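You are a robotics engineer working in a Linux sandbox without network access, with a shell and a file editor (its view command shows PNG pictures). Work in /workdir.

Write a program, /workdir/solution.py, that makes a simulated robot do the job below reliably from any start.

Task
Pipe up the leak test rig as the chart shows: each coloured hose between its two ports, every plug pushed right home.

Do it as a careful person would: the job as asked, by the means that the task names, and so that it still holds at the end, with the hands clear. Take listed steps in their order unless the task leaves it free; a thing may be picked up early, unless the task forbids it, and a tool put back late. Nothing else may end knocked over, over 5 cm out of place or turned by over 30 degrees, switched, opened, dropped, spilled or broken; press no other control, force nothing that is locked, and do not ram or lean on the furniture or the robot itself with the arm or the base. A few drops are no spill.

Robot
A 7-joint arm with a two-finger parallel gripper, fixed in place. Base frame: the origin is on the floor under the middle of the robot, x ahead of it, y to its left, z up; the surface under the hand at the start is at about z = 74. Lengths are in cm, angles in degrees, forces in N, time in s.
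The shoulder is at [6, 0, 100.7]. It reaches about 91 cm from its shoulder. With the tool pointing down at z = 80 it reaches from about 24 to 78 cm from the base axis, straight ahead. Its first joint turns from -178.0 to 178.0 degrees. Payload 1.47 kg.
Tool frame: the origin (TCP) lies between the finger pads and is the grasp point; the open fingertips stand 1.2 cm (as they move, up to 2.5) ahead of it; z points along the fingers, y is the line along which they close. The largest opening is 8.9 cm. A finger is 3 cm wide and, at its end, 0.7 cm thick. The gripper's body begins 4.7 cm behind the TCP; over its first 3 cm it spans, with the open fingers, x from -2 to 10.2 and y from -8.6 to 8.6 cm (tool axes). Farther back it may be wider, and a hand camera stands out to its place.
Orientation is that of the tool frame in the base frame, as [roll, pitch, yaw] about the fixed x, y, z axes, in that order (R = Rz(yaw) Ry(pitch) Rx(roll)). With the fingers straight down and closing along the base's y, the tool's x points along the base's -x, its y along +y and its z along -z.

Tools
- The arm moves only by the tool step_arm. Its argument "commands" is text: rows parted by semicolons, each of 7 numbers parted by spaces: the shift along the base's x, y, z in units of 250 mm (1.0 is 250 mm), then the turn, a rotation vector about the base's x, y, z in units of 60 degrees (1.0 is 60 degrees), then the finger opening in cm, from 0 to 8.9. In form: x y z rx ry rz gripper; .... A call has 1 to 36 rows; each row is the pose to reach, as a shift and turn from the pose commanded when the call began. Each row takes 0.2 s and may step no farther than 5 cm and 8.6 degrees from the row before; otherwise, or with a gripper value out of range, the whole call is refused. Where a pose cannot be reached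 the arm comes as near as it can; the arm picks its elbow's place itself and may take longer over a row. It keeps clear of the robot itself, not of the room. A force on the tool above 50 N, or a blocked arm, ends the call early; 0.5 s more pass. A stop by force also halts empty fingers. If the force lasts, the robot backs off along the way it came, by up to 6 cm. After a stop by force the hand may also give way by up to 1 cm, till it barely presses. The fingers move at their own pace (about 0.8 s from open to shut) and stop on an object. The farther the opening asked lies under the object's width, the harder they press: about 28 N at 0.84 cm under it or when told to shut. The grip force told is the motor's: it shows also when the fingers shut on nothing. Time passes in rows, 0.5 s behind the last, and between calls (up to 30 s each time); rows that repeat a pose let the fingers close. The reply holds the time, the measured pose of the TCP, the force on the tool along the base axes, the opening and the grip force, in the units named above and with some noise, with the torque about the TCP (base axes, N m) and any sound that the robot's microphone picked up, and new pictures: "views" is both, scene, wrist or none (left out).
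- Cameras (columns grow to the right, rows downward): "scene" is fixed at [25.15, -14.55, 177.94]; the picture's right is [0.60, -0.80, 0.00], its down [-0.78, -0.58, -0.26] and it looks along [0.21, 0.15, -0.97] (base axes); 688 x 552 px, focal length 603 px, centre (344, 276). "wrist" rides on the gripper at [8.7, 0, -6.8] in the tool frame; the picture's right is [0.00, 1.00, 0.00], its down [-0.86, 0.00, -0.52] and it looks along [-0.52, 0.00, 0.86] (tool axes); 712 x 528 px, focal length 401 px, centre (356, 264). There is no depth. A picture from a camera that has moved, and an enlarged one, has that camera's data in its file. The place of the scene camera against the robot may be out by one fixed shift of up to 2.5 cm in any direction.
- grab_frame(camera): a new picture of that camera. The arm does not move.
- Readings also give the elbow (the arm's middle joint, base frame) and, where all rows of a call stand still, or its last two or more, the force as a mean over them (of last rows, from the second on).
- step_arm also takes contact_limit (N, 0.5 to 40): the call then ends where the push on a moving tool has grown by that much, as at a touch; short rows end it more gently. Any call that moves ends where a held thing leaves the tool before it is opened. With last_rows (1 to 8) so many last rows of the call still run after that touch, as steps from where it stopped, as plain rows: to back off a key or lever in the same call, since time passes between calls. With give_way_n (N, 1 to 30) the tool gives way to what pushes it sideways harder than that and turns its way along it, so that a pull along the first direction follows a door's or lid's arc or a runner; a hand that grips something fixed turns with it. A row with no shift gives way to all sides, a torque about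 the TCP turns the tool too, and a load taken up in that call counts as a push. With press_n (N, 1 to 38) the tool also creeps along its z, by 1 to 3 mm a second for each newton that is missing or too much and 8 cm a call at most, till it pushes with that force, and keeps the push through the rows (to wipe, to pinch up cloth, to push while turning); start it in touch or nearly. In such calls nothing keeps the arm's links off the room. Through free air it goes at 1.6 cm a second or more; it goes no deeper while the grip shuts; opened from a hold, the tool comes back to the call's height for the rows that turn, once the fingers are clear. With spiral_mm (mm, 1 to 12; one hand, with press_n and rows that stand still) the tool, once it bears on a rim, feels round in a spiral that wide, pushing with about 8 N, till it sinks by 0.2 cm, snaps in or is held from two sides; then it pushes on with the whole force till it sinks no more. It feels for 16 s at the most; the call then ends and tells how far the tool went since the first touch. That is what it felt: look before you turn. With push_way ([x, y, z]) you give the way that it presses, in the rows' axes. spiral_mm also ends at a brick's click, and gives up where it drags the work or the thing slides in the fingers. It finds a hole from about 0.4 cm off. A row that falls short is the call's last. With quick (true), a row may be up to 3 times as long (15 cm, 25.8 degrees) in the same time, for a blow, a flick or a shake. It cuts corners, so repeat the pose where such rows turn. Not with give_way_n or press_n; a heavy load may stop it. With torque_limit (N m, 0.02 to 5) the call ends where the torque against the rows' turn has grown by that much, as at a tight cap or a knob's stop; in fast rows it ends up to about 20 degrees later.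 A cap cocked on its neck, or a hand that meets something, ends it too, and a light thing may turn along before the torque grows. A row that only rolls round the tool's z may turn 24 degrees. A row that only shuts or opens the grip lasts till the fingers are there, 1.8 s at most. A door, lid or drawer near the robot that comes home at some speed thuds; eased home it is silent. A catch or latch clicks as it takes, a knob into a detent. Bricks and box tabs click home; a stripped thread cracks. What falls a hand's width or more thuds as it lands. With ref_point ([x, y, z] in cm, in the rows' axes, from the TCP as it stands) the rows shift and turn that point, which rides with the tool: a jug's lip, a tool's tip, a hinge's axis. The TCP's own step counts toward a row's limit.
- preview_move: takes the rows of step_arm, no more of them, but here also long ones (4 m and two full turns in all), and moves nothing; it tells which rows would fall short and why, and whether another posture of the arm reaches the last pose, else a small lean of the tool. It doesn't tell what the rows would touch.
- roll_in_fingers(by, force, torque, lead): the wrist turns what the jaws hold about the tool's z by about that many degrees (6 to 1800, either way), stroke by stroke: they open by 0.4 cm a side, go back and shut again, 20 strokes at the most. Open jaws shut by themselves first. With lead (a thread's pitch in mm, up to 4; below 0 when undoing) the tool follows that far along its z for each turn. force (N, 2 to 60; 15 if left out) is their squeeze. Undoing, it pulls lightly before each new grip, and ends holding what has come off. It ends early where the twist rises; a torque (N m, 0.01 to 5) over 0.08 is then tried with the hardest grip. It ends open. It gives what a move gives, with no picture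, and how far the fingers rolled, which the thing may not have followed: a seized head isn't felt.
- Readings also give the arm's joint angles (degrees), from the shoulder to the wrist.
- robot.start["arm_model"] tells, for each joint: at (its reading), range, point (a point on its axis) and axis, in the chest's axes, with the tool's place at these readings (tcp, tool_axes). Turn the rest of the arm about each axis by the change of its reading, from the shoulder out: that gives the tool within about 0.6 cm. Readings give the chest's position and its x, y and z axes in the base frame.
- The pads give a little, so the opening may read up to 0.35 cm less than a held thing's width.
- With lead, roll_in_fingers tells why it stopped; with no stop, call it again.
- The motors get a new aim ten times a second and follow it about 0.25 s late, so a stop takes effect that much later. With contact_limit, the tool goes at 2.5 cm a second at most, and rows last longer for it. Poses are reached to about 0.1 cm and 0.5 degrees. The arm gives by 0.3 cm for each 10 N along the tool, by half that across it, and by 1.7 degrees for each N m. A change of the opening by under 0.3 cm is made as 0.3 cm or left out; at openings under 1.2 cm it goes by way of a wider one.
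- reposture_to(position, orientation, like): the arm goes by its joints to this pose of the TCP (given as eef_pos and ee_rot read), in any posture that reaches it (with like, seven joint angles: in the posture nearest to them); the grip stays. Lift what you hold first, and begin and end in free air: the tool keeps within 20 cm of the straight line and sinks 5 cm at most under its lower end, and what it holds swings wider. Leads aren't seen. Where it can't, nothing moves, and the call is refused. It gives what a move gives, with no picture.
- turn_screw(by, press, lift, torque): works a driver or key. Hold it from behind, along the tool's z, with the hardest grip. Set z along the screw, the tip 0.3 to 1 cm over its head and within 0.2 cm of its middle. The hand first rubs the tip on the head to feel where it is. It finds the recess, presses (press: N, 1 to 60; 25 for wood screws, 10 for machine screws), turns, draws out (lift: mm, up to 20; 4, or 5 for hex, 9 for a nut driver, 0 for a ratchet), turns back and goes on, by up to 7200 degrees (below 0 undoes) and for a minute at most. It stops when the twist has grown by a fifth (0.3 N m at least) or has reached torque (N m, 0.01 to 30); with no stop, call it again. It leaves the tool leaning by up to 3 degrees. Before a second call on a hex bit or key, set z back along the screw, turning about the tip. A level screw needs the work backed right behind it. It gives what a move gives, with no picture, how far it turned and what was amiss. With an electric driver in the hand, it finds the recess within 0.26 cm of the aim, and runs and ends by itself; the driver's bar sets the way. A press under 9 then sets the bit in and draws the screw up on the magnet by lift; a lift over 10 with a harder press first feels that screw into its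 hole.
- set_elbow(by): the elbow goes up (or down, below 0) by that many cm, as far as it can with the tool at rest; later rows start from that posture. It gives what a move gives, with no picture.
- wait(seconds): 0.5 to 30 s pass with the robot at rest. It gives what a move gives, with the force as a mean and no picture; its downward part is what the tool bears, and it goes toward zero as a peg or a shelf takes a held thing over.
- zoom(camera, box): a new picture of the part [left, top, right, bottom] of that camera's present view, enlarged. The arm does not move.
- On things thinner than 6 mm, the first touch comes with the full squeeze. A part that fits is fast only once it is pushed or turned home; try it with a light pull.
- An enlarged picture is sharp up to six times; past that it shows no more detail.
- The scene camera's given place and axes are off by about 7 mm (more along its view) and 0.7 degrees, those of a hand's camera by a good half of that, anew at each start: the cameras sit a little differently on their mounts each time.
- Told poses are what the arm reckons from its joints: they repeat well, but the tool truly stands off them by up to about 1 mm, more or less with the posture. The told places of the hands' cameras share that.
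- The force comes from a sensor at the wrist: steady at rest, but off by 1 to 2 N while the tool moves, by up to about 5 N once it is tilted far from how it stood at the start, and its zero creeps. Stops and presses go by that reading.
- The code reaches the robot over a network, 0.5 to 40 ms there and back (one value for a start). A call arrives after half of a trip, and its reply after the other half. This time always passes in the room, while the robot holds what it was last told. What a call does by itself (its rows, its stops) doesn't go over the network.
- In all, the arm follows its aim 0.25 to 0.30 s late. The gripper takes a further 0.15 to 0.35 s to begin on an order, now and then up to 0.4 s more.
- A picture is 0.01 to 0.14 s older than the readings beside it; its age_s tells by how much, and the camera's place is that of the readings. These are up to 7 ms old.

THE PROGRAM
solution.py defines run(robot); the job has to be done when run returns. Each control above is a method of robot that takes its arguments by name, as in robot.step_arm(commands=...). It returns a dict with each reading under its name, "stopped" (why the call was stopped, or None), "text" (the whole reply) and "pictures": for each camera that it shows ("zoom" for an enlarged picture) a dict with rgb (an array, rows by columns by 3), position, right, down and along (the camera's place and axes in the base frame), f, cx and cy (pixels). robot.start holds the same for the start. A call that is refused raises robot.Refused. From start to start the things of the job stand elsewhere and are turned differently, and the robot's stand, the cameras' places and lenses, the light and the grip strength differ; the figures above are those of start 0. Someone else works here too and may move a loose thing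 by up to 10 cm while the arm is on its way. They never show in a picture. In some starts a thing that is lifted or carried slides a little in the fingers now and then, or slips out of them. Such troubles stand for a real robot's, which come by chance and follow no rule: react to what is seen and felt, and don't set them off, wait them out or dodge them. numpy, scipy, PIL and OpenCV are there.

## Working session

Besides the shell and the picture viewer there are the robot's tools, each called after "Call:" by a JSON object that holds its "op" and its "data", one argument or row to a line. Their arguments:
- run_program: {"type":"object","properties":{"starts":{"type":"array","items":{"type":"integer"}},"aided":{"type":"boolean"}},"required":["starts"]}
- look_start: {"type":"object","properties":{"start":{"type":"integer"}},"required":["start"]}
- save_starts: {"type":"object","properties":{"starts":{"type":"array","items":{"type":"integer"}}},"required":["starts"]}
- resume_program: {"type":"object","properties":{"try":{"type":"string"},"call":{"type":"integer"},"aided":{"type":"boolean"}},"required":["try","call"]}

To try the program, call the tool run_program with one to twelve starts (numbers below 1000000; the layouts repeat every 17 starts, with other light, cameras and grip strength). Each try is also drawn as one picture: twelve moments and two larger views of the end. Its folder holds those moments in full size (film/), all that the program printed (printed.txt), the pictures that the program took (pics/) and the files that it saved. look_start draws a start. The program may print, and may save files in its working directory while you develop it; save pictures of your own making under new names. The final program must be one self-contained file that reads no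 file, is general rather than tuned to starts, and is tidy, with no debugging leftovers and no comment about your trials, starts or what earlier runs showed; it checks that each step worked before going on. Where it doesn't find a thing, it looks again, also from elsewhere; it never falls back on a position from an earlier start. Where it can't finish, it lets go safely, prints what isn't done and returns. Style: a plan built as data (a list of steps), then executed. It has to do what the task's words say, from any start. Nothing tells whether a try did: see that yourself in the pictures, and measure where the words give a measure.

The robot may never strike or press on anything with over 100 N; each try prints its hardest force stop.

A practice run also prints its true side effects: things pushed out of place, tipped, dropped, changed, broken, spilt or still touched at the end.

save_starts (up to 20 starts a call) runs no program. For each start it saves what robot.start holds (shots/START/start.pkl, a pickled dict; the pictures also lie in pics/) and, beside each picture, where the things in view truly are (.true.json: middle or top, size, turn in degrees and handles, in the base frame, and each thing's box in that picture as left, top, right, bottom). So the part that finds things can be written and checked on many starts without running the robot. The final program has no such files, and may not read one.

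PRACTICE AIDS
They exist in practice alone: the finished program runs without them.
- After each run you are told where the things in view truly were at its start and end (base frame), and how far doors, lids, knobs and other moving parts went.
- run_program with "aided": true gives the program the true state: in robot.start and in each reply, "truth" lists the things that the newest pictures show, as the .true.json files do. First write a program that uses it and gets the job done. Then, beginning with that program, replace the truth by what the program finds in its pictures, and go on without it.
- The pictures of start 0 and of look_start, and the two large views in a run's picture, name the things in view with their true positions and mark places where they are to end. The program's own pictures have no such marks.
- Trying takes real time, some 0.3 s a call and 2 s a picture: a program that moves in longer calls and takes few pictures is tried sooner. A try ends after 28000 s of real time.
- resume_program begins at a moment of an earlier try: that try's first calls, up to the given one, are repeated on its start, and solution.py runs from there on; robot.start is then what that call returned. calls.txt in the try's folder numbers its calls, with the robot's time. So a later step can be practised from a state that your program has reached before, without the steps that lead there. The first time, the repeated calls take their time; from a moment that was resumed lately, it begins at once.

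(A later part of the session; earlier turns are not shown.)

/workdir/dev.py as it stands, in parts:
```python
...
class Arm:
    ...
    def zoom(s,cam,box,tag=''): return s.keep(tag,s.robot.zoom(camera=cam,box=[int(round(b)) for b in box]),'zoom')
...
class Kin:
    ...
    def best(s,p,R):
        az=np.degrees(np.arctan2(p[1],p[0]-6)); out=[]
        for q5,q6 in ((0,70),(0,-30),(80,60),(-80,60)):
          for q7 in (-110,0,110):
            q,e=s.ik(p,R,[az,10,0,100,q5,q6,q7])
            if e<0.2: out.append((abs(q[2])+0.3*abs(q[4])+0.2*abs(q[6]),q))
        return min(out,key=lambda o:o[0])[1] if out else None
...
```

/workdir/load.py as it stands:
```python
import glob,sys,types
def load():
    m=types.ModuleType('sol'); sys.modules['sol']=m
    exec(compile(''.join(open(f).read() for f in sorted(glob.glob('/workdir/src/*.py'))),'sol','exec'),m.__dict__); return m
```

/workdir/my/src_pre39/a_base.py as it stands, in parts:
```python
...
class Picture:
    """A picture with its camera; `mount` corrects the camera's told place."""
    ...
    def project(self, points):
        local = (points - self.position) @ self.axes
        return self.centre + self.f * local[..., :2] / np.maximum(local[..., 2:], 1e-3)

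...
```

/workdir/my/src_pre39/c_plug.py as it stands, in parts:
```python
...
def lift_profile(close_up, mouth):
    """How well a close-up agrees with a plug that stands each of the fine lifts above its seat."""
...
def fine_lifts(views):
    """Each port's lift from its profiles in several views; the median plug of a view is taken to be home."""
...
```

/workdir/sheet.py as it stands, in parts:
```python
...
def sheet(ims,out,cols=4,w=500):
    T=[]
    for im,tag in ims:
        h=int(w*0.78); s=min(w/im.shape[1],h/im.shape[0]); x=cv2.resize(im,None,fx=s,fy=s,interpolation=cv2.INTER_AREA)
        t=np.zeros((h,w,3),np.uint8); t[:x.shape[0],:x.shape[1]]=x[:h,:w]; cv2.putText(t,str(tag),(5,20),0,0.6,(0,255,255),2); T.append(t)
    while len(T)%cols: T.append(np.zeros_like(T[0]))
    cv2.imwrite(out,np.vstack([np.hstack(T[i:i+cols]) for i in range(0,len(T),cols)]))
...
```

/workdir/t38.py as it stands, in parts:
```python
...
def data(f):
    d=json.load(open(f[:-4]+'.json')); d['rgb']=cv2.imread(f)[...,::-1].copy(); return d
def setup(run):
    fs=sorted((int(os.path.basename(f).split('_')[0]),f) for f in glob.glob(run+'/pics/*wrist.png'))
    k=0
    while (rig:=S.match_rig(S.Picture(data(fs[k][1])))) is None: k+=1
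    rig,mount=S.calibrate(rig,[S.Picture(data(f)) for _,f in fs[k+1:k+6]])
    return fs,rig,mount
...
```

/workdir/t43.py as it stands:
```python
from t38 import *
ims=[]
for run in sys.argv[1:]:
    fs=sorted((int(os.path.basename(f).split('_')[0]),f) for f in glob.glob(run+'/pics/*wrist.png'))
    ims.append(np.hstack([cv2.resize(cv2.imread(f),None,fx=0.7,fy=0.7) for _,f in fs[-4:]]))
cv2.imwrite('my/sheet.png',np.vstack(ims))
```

```bash
cd /workdir; grep -n "def fine_lifts" -A32 src/*.py | cut -d- -f3- | head -60; grep -n "def inspect" -A28 src/e_job.py; grep -n "^HOME" src/*.py; PYTHONPATH=.:$PYTHONPATH python3 t43.py runs/039_start146 runs/039_start147 runs/039_start148 runs/039_start151
```

```text
src/c_plug.py:225:def fine_lifts(views):
    """Each port's lift from its profiles in several views; the median plug of a view is taken to be home."""
    profiles = defaultdict(list)
    for view in (view for view in views if len(view) > 4):
        zero, usual = np.median([(FINE_LIFTS[profile.argmax()], profile.max()) for profile in view.values()], axis=0)
        for port, profile in view.items():
            profiles[port].append(np.interp(FINE_LIFTS + zero, FINE_LIFTS, profile) / usual)
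    return {port: FINE_LIFTS[np.sum(found, axis=0).argmax()] if np.max(found) > 0.75 or len(found) < 3 else CATCH
            for port, found in profiles.items()}


AXES = np.array([np.cos(np.radians(dip)) * heading(side) - np.sin(np.radians(dip)) * UP
                 for dip, gap in ((0, 12), (22, 15), (-22, 20), (45, 20), (68, 36), (88, 360))
                 for side in range(0, 360, gap)])


def find_plugs(pictures, colour, room, least=0.62):
    """Loose plugs of this colour, likeliest first; one picture finds only those that lie flat on the table."""
    table, stereo = room.rig.table, len(pictures) > 1
    heights = np.array([0.75, 1.3, 2.0, 2.8, 3.6, 4.4, 5.2, 6.1, 7.0, 8.0, 9.2, 0.0, -1.0, -2.2, -3.5, -5.0])
    heights, axes = (heights, AXES) if stereo else (heights[:1], AXES[AXES[:, 2] == 0])

    def credited(plug):
        """A plug that hangs over the table's edge hardly shows its brass."""
        plug.score += 0.15 * (plug.middle[2] < table and plug.axis[2] < -0.6)
        return plug

    guesses = []
    for picture in pictures:
        for pixel in thick_spots(picture, colour, room.rig):
            spots = np.array([picture.on_level(pixel, table + h) for h in heights])
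            votes = sum(sample(other.share(colour), other.project(spots)) > 0.5 for other in pictures)
            spots = spots[(votes >= 1 + stereo) & room.may_hold_plug(spots)]
772:    def inspect(self):
773-        """Notes which plugs are missing, and which are not right home."""
774-        self.check_ports(doubt="pop" in self.arm.heard)
775-        self.proud.update(fine_lifts([self.seat_profiles(view) for view in VIEWS_OF_SEATS]))
776-        self.proud = {port: lift for port, lift in self.proud.items() if lift > HOME}
777-        self.inspected = True
778-
779-    def push_down(self, colour, port):
780-        """Takes a plug that has crept up in its port by its neck, and pushes it right home again."""
781-        lean = self.lean_for(port, SHALLOW_ANGLES[0], 1, -1)
782-        self.inspected = False
783-        try:
784-            grasp = self.near_standing(colour, port, lean, NECK_SHIFT)
785-            self.lower(grasp, 0.5)
786-            self.weight = self.arm.force
787-            self.shut_on(grasp.plug)
788-            if self.width < 0.3:
789-                raise Trouble("the fingers missed the plug")
790-            for aim, R in self.rocking(self.rig.port(port), self.rig.right + lean, np.zeros(3), 4):
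791-                self.press(22.0, aim, R)
792-            self.unload()
793-            del self.proud[port]
794-        finally:
795-            if self.arm.jaws < 8:
796-                self.let_go(unit(heading(self.rig.right + lean) + 0.8 * UP))
797-
798-    def stand_clear(self):
799-        if self.rig is not None:
800-            self.travel(*self.reachable(self.rig.world((0, -18, 36)), hand_frame(self.rig.right + 90)))
src/a_base.py:36:HOME, LATCHED, CATCH = 0.09, 0.4, 0.55
```

View /workdir/my/sheet.png

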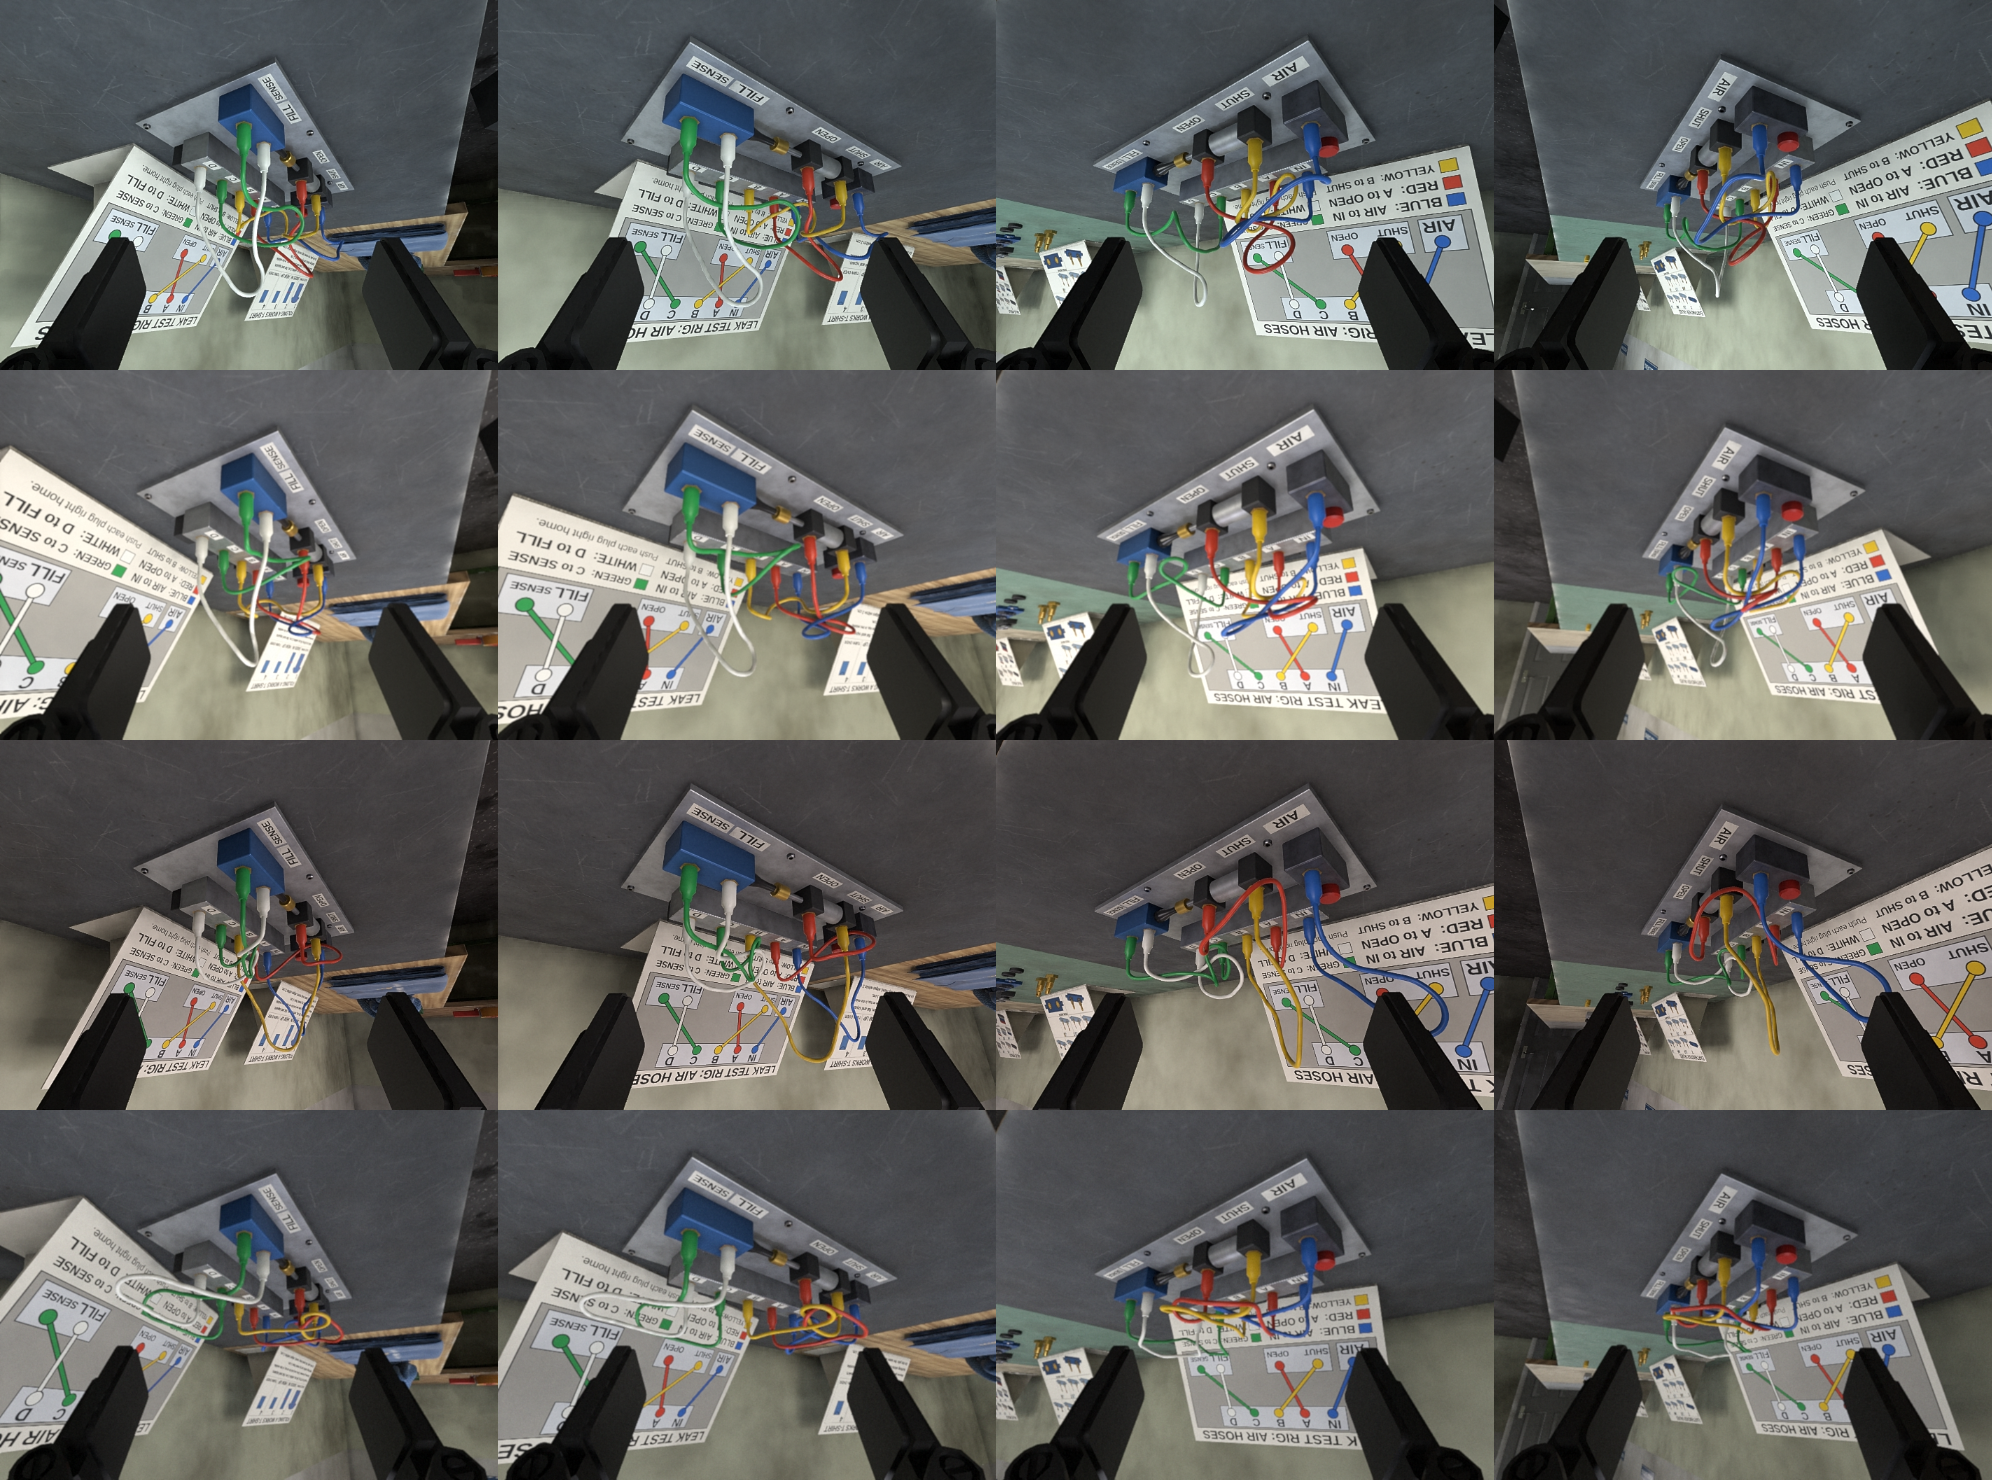

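Call:
{"op": "run_program", "data": {
  "starts": [152,153,154,156]
}}

```text
start 152: the program ran to its end; ended at 725 s after 595 calls; force stops 1, the hardest at 50 N; side effects: none; picture: runs/040_start152/film.png
truly, at the start (base frame, cm): blue air hose middle [29.5, 51.5, 74.3]; blue hose plug middle [22.4, 43.3, 74.7], turned -30.0 degrees; blue hose plug middle [26.1, 41.3, 74.7], turned -30.0 degrees; red air hose middle [71.8, 30.3, 74.3]; red hose plug middle [64.2, 22.7, 74.7], turned -34.0 degrees; red hose plug middle [67.6, 20.5, 74.8], turned -35.0 degrees; yellow air hose middle [20.8, 58.0, 74.3]; yellow hose plug middle [13.6, 51.1, 74.7], turned -50.0 degrees; yellow hose plug middle [16.3, 47.9, 74.7], turned -50.0 degrees; green air hose middle [28.2, 61.0, 74.3]; green hose plug middle [21.1, 53.0, 74.7], turned -30.0 degrees; green hose plug middle [24.7, 50.9, 74.7], turned -30.0 degrees; white air hose middle [70.4, 17.0, 74.3]; white hose plug middle [59.7, 16.5, 74.7], turned -77.0 degrees; white hose plug middle [60.7, 12.5, 74.7], turned -76.0 degrees
truly, at the end (base frame, cm): blue air hose middle [42.4, 53.8, 88.4]; blue hose plug middle [38.3, 49.0, 79.2], turned -123.0 degrees; blue hose plug middle [47.9, 51.8, 79.6], turned 16.0 degrees; red air hose middle [52.6, 44.5, 83.4]; red hose plug middle [46.8, 39.1, 79.2], turned -107.0 degrees; red hose plug middle [51.4, 48.3, 79.6], turned 101.0 degrees; yellow air hose middle [50.4, 48.6, 85.0]; yellow hose plug middle [41.8, 44.0, 79.2], turned -74.0 degrees; yellow hose plug middle [55.0, 44.7, 79.6], turned 34.0 degrees; green air hose middle [54.3, 35.3, 85.4]; green hose plug middle [58.6, 27.2, 79.2], turned -112.0 degrees; green hose plug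 middle [58.5, 41.2, 79.6], turned 31.0 degrees; white air hose middle [57.8, 35.6, 89.0]; white hose plug middle [55.4, 30.4, 79.2], turned -110.0 degrees; white hose plug middle [62.0, 37.7, 79.6], turned -38.0 degrees
All five hoses are piped up.

start 153: the program ran to its end; ended at 1064 s after 956 calls; force stops 0; side effects: none; picture: runs/040_start153/film.png
truly, at the start (base frame, cm): blue air hose middle [39.6, 20.5, 74.5]; blue hose plug middle [30.5, 18.1, 74.7], turned -86.0 degrees; blue hose plug middle [30.8, 13.9, 74.7], turned -86.0 degrees; red air hose middle [41.1, -21.4, 74.3]; red hose plug middle [30.4, -19.5, 74.7], turned -64.0 degrees; red hose plug middle [32.2, -23.2, 74.7], turned -64.0 degrees; yellow air hose middle [44.0, 37.6, 74.3]; yellow hose plug middle [34.8, 43.2, 74.7], turned -110.0 degrees; yellow hose plug middle [33.4, 39.2, 74.7], turned -110.0 degrees; green air hose middle [51.8, 21.7, 74.3]; green hose plug middle [41.1, 22.8, 74.8], turned -85.0 degrees; green hose plug middle [41.5, 18.6, 74.8], turned -85.0 degrees; white air hose middle [43.6, -37.8, 74.3]; white hose plug middle [34.4, -32.3, 74.7], turned -109.0 degrees; white hose plug middle [33.0, -36.3, 74.7], turned -109.0 degrees
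truly, at the end (base frame, cm): blue air hose middle [54.4, 14.7, 84.0]; blue hose plug middle [46.7, 12.6, 79.2], turned -178.0 degrees; blue hose plug middle [55.5, 7.8, 79.6], turned -138.0 degrees; red air hose middle [53.8, -3.4, 83.8]; red hose plug middle [55.5, 2.8, 79.7], turned -18.0 degrees; red hose plug middle [45.7, -0.4, 79.2], turned -23.0 degrees; yellow air hose middle [48.6, -0.7, 84.5]; yellow hose plug middle [45.7, 6.6, 79.2], turned -118.0 degrees; yellow hose plug middle [55.5, -2.2, 79.6], turned -9.0 degrees; green air hose middle [48.7, -8.1, 82.9]; green hose plug middle [45.7, -17.2, 79.2], turned -158.0 degrees; green hose plug middle [55.5, -7.2, 79.6], turned -27.0 degrees; white air hose middle [50.3, -8.1, 83.9]; white hose plug middle [45.7, -12.7, 79.2], turned -164.0 degrees
connect white D: the plug is no longer where it was seen
connect white D: the plug does not find the bore
All five hoses are piped up.

start 154: the program ran to its end; ended at 820 s after 592 calls; force stops 0; side effects: none; picture: runs/040_start154/film.png
truly, at the start (base frame, cm): blue air hose middle [40.4, 7.5, 74.3]; blue hose plug middle [30.3, 9.1, 74.7], turned -98.0 degrees; blue hose plug middle [29.7, 5.0, 74.7], turned -98.0 degrees; red air hose middle [40.6, -31.1, 74.3]; red hose plug middle [31.3, -26.9, 74.7], turned -64.0 degrees; red hose plug middle [33.1, -30.6, 74.7], turned -64.0 degrees; yellow air hose middle [53.9, 28.6, 74.3]; yellow hose plug middle [44.0, 32.9, 74.7], turned -102.0 degrees; yellow hose plug middle [43.1, 28.8, 74.7], turned -102.0 degrees; green air hose middle [47.9, 15.2, 74.3]; green hose plug middle [39.1, 21.4, 74.7], turned -114.0 degrees; green hose plug middle [37.4, 17.6, 74.7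], turned -114.0 degrees; white air hose middle [48.0, -47.2, 74.3]; white hose plug middle [38.0, -43.3, 74.7], turned -100.0 degrees; white hose plug middle [37.3, -47.4, 74.7], turned -100.0 degrees
truly, at the end (base frame, cm): blue air hose middle [52.6, 3.6, 87.8]; blue hose plug middle [55.5, -2.2, 79.6], turned -45.0 degrees; blue hose plug middle [46.7, 2.6, 79.2], turned -8.0 degrees; red air hose middle [50.2, -3.6, 84.0]; red hose plug middle [45.7, -10.4, 79.2], turned -150.0 degrees; red hose plug middle [55.5, -7.2, 79.6], turned 32.0 degrees; yellow air hose middle [49.5, -9.8, 81.4]; yellow hose plug middle [55.5, -12.2, 79.6], turned -36.0 degrees; yellow hose plug middle [45.7, -3.4, 79.2], turned -78.0 degrees; green air hose middle [48.5, -18.4, 82.6]; green hose plug middle [55.5, -17.2, 79.6], turned -31.0 degrees; green hose plug middle [45.7, -27.2, 79.2], turned 10.0 degrees; white air hose middle [52.7, -27.0, 84.0]; white hose plug middle [45.7, -22.7, 79.2], turned -163.0 degrees; white hose plug middle [55.5, -22.2, 79.6], turned 1.0 degrees
All five hoses are piped up.

start 156: the program ran to its end; ended at 829 s after 710 calls; force stops 0; side effects: none; picture: runs/040_start156/film.png
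truly, at the start (base frame, cm): blue air hose middle [30.0, 63.3, 74.3]; blue hose plug middle [21.2, 57.2, 74.7], turned -44.0 degrees; blue hose plug middle [24.2, 54.2, 74.7], turned -44.0 degrees; red air hose middle [58.9, 25.2, 74.3]; red hose plug middle [51.8, 17.0, 74.7], turned -23.0 degrees; red hose plug middle [55.6, 15.3, 74.7], turned -23.0 degrees; yellow air hose middle [15.0, 61.9, 74.7]; yellow hose plug middle [5.5, 57.6, 74.7], turned -59.0 degrees; yellow hose plug middle [7.7, 54.0, 74.7], turned -59.0 degrees; green air hose middle [21.8, 73.1, 74.3]; green hose plug middle [15.3, 64.6, 74.7], turned -26.0 degrees; green hose plug middle [19.0, 62.7, 74.7], turned -26.0 degrees; white air hose middle [62.5, 10.6, 74.3]; white hose plug middle [53.3, 4.9, 74.7], turned -47.0 degrees; white hose plug middle [56.2, 1.9, 74.7], turned -47.0 degrees
truly, at the end (base frame, cm): blue air hose middle [33.5, 46.3, 83.3]; blue hose plug middle [31.2, 49.0, 79.2], turned -130.0 degrees; blue hose plug middle [40.8, 51.8, 79.6], turned -147.0 degrees; red air hose middle [37.0, 42.2, 83.3]; red hose plug middle [39.7, 39.1, 79.2], turned -126.0 degrees; yellow air hose middle [43.0, 46.7, 88.1]; yellow hose plug middle [34.7, 44.0, 79.2], turned -81.0 degrees; green air hose middle [53.0, 35.4, 85.2]; green hose plug middle [51.5, 27.2, 79.2], turned 44.0 degrees; white air hose middle [46.4, 34.3, 84.4]; white hose plug middle [48.4, 30.4, 79.2], turned -118.0 degrees; white hose plug middle [54.9, 37.7, 79.6], turned 119.0 degrees
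All five hoses are piped up.
```

```bash
cd /workdir; cmp solution.py my/solution_039.py && echo same; grep -n "def seat_profiles" -A16 src/*.py | cut -d- -f3-; grep -n -i "stop" runs/040_start152/calls.txt | cut -c1-260 | grep -i -v contact | head; head -c 600 runs/040_start152/calls.txt; grep -n -i -E "start [0-9]|trial|debug|open\(|truth" solution.py | head
```

```text
same
src/e_job.py:762:    def seat_profiles(self, view):
        """For each latched plug that shows from this view, its lift profile in a close-up."""
        profiles = {}
        for picture, port in itertools.product(self.look([view]), filter(self.is_latched, PORTS)):
            middle = self.rig.port(port) + 1.5 * UP
            if picture.shows(middle, 60):
                box = np.tile(picture.project(middle), 2) + (-59, -44, 59, 44)
                profiles[port] = lift_profile(self.arm.close_up(box.astype(int).tolist()), self.rig.port(port))
        return profiles

    def inspect(self):
        """Notes which plugs are missing, and which are not right home."""
        self.check_ports(doubt="pop" in self.arm.heard)
        self.proud.update(fine_lifts([self.seat_profiles(view) for view in VIEWS_OF_SEATS]))
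        self.proud = {port: lift for port, lift in self.proud.items() if lift > HOME}
        self.inspected = True

1 3.8 s reposture_to
2 3.8 s grab_frame
3 6.1 s reposture_to
4 6.1 s grab_frame
5 8.2 s reposture_to
6 8.2 s grab_frame
7 13.7 s reposture_to
8 13.7 s grab_frame
9 15.1 s reposture_to
10 15.1 s grab_frame
11 17.3 s reposture_to
12 17.3 s grab_frame
13 19.9 s reposture_to
14 20.0 s grab_frame
15 22.6 s reposture_to
16 22.7 s grab_frame
17 28.4 s reposture_to
18 28.4 s grab_frame
19 30.0 s reposture_to
20 30.0 s grab_frame
21 33.9 s reposture_to
22 35.5 s step_arm
23 36.6 s step_arm
24 36.6 s grab_frame
25 37.7 s step_arm
26 37.7 s grab_frame
27 39.7 s step_arm
28 41.1 s step_arm
29 42.6 s step_436:        trial, errors = Rig(x[6:9], x[9]), []
439:            points = trial.world(ports)
547:        trial, errors = moved(x), [x * stiffness, [10 * guess.axis @ x[3:]]]
549:            points = outline(picture, trial.middle, trial.axis)[0]
550:            scale = picture.f / distance(trial.middle, picture.position)
625:    def poses(trials):
626:        pitch, yaw = trials[:, 3], trials[:, 4]
628:        return held.at(PINCH) * [1, 0, 1] + trials[:, :3] @ frame - PINCH * axes, axes
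631:    trials = random.normal((0.1, 0.1, 0, 0.1, 0), (0.45, 0.4, 0.07, 0.2, 0.12), (8000, 5))
634:        middles, axes = poses(trials)
```

```bash
cd /workdir; cat > t44.py <<'E'
from t38 import *
import itertools
rows=[]
for run in sorted(glob.glob('runs/039_*')+glob.glob('runs/040_*')):
    fs,rig,mount=setup(run)
    zs=sorted((int(os.path.basename(f).split('_')[0]),f) for f in glob.glob(run+'/pics/*zoom.png'))
    ws=[n for n,_ in fs[-4:]]+[10**9]; views=[]; best={}
    for a,b in zip(ws,ws[1:]):
        v={}
        for n,f in zs:
            if a<n<b:
                P=S.Picture(data(f),mount,rig); h,w=P.image.shape[:2]
                port=min(S.PORTS,key=lambda p:np.linalg.norm(P.project(rig.port(p)+1.5*S.UP)-(w/2,h/2)))
                v[port]=S.lift_profile(P,rig.port(port))
                if v[port].max()>best.get(port,(-9,))[0]: best[port]=(v[port].max(),f)
        views.append(v)
    L=S.fine_lifts(views); print(run[-3:],' '.join(f'{p}:{10*L.get(p,np.nan):.1f}' for p in S.PORTS))
    if run[-3:] in('146','147','148','151','153','156'):
        row=[]
        for p in ('IN','A','B','C','D'):
            im=cv2.resize(cv2.imread(best[p][1]),(300,224))[::-1,::-1].copy(); cv2.putText(im,run[-3:]+' '+p,(4,18),0,0.6,(0,255,255),2); row.append(im)
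        rows.append(np.hstack(row))
cv2.imwrite('my/sheet.png',np.vstack(rows))
E
PYTHONPATH=.:$PYTHONPATH timeout 200 python3 t44.py; ls runs/040_start152; grep -v -E "^[0-9]+ [0-9.]+ s [a-z_]+$" runs/040_start152/calls.txt | head -20
```

```text
138 IN:0.2 A:0.0 B:-0.2 C:0.0 D:0.2 AIR:0.0 SHUT:0.0 OPEN:0.0 FILL:0.4 SENSE:0.0
145 IN:-0.2 A:-0.2 B:0.4 C:0.0 D:0.2 AIR:0.0 SHUT:0.0 OPEN:0.0 FILL:0.2 SENSE:0.0
146 IN:-0.8 A:-0.8 B:0.4 C:-0.4 D:-0.2 AIR:0.2 SHUT:-0.2 OPEN:0.0 FILL:0.2 SENSE:0.0
147 IN:0.4 A:0.2 B:0.6 C:0.0 D:-0.2 AIR:-0.4 SHUT:0.2 OPEN:-0.4 FILL:-0.2 SENSE:-0.2
148 IN:-0.2 A:0.0 B:0.2 C:0.2 D:-0.2 AIR:-0.2 SHUT:-0.2 OPEN:0.4 FILL:0.0 SENSE:0.4
149 IN:-0.4 A:-0.6 B:0.2 C:-0.2 D:0.0 AIR:0.4 SHUT:0.0 OPEN:-0.2 FILL:0.0 SENSE:0.2
150 IN:-0.2 A:0.2 B:0.4 C:0.2 D:0.2 AIR:0.0 SHUT:0.0 OPEN:0.2 FILL:0.2 SENSE:0.2
151 IN:-0.4 A:-0.8 B:-0.2 C:0.2 D:0.8 AIR:0.0 SHUT:0.0 OPEN:0.2 FILL:0.2 SENSE:0.2
152 IN:0.2 A:-1.0 B:0.4 C:0.0 D:0.2 AIR:0.0 SHUT:0.0 OPEN:0.0 FILL:0.0 SENSE:0.2
153 IN:0.0 A:0.6 B:0.0 C:-0.6 D:-0.6 AIR:0.0 SHUT:0.0 OPEN:0.2 FILL:0.0 SENSE:-1.0
154 IN:-0.2 A:0.0 B:0.0 C:0.0 D:0.6 AIR:0.0 SHUT:0.0 OPEN:-0.2 FILL:0.4 SENSE:-0.6
156 IN:0.2 A:0.0 B:0.2 C:0.0 D:-0.4 AIR:0.6 SHUT:0.2 OPEN:0.0 FILL:0.0 SENSE:-0.4
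calls.txt
film
film.png
pics
printed.txt
solution.py
```

View /workdir/my/sheet.png

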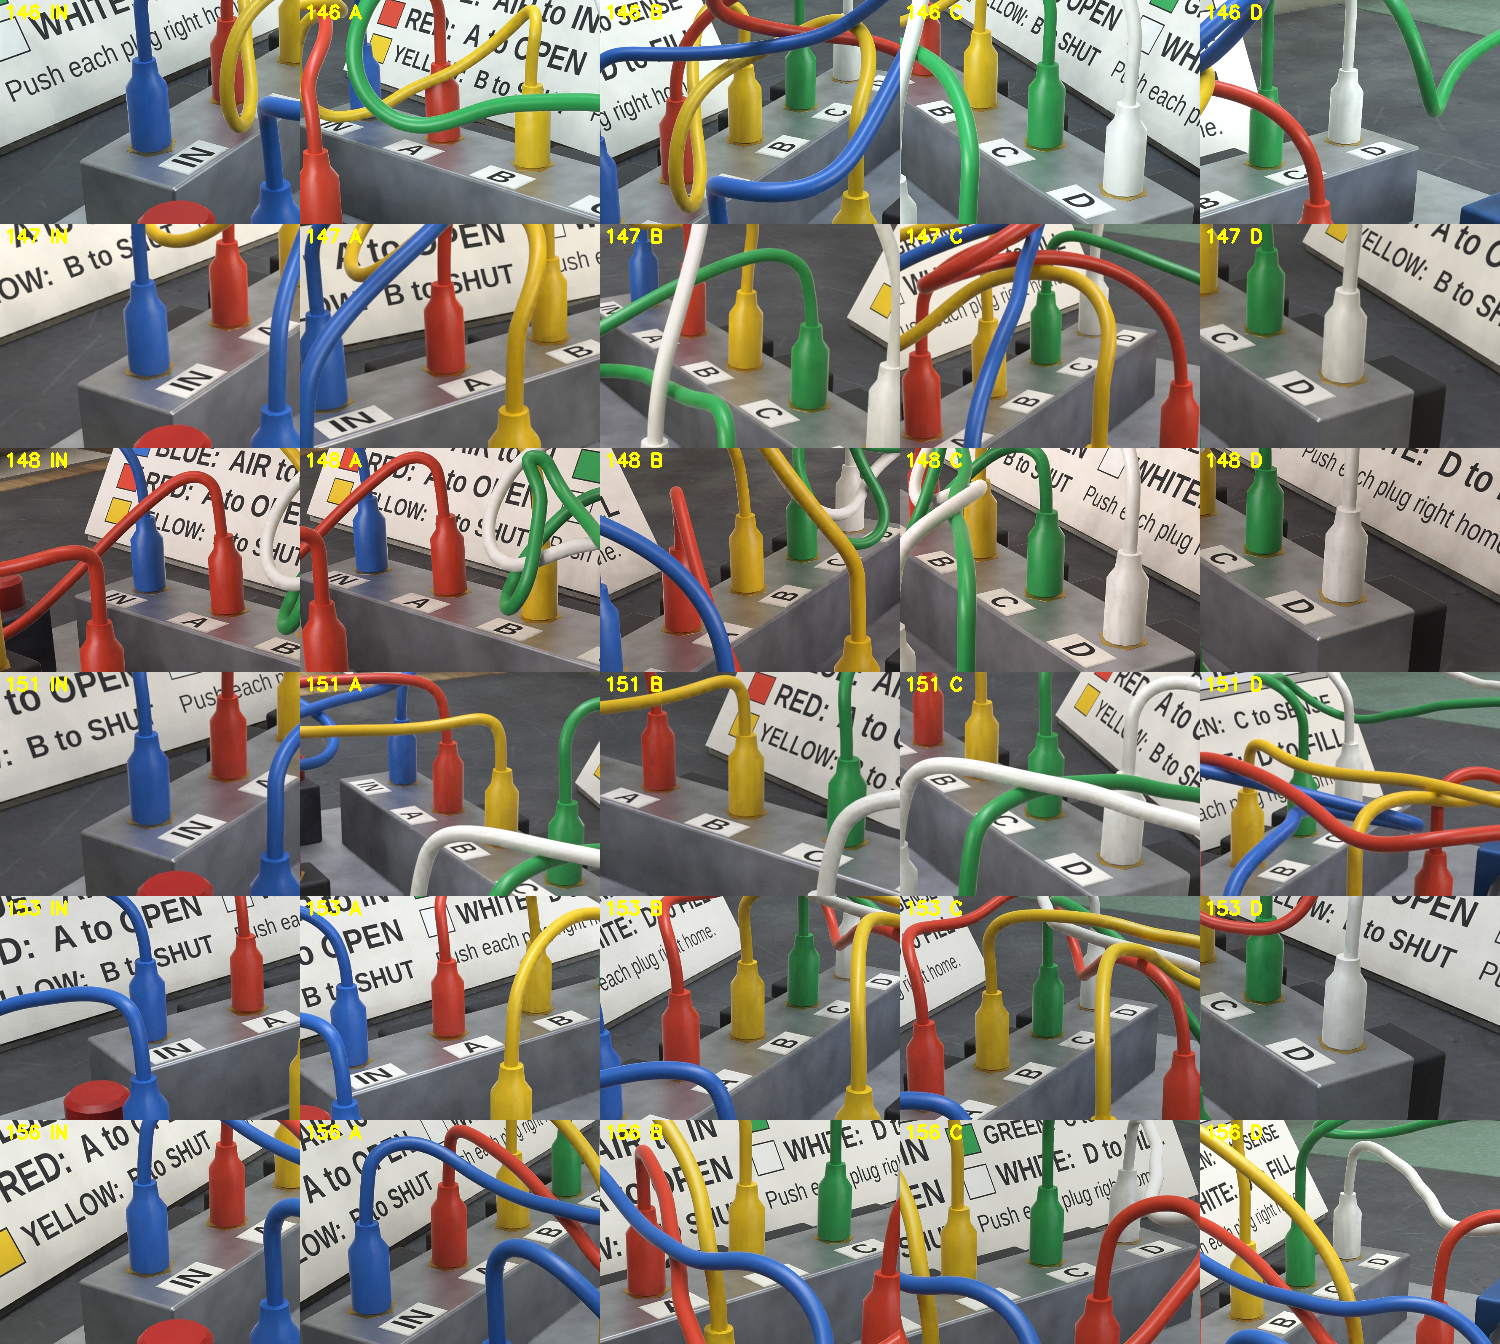

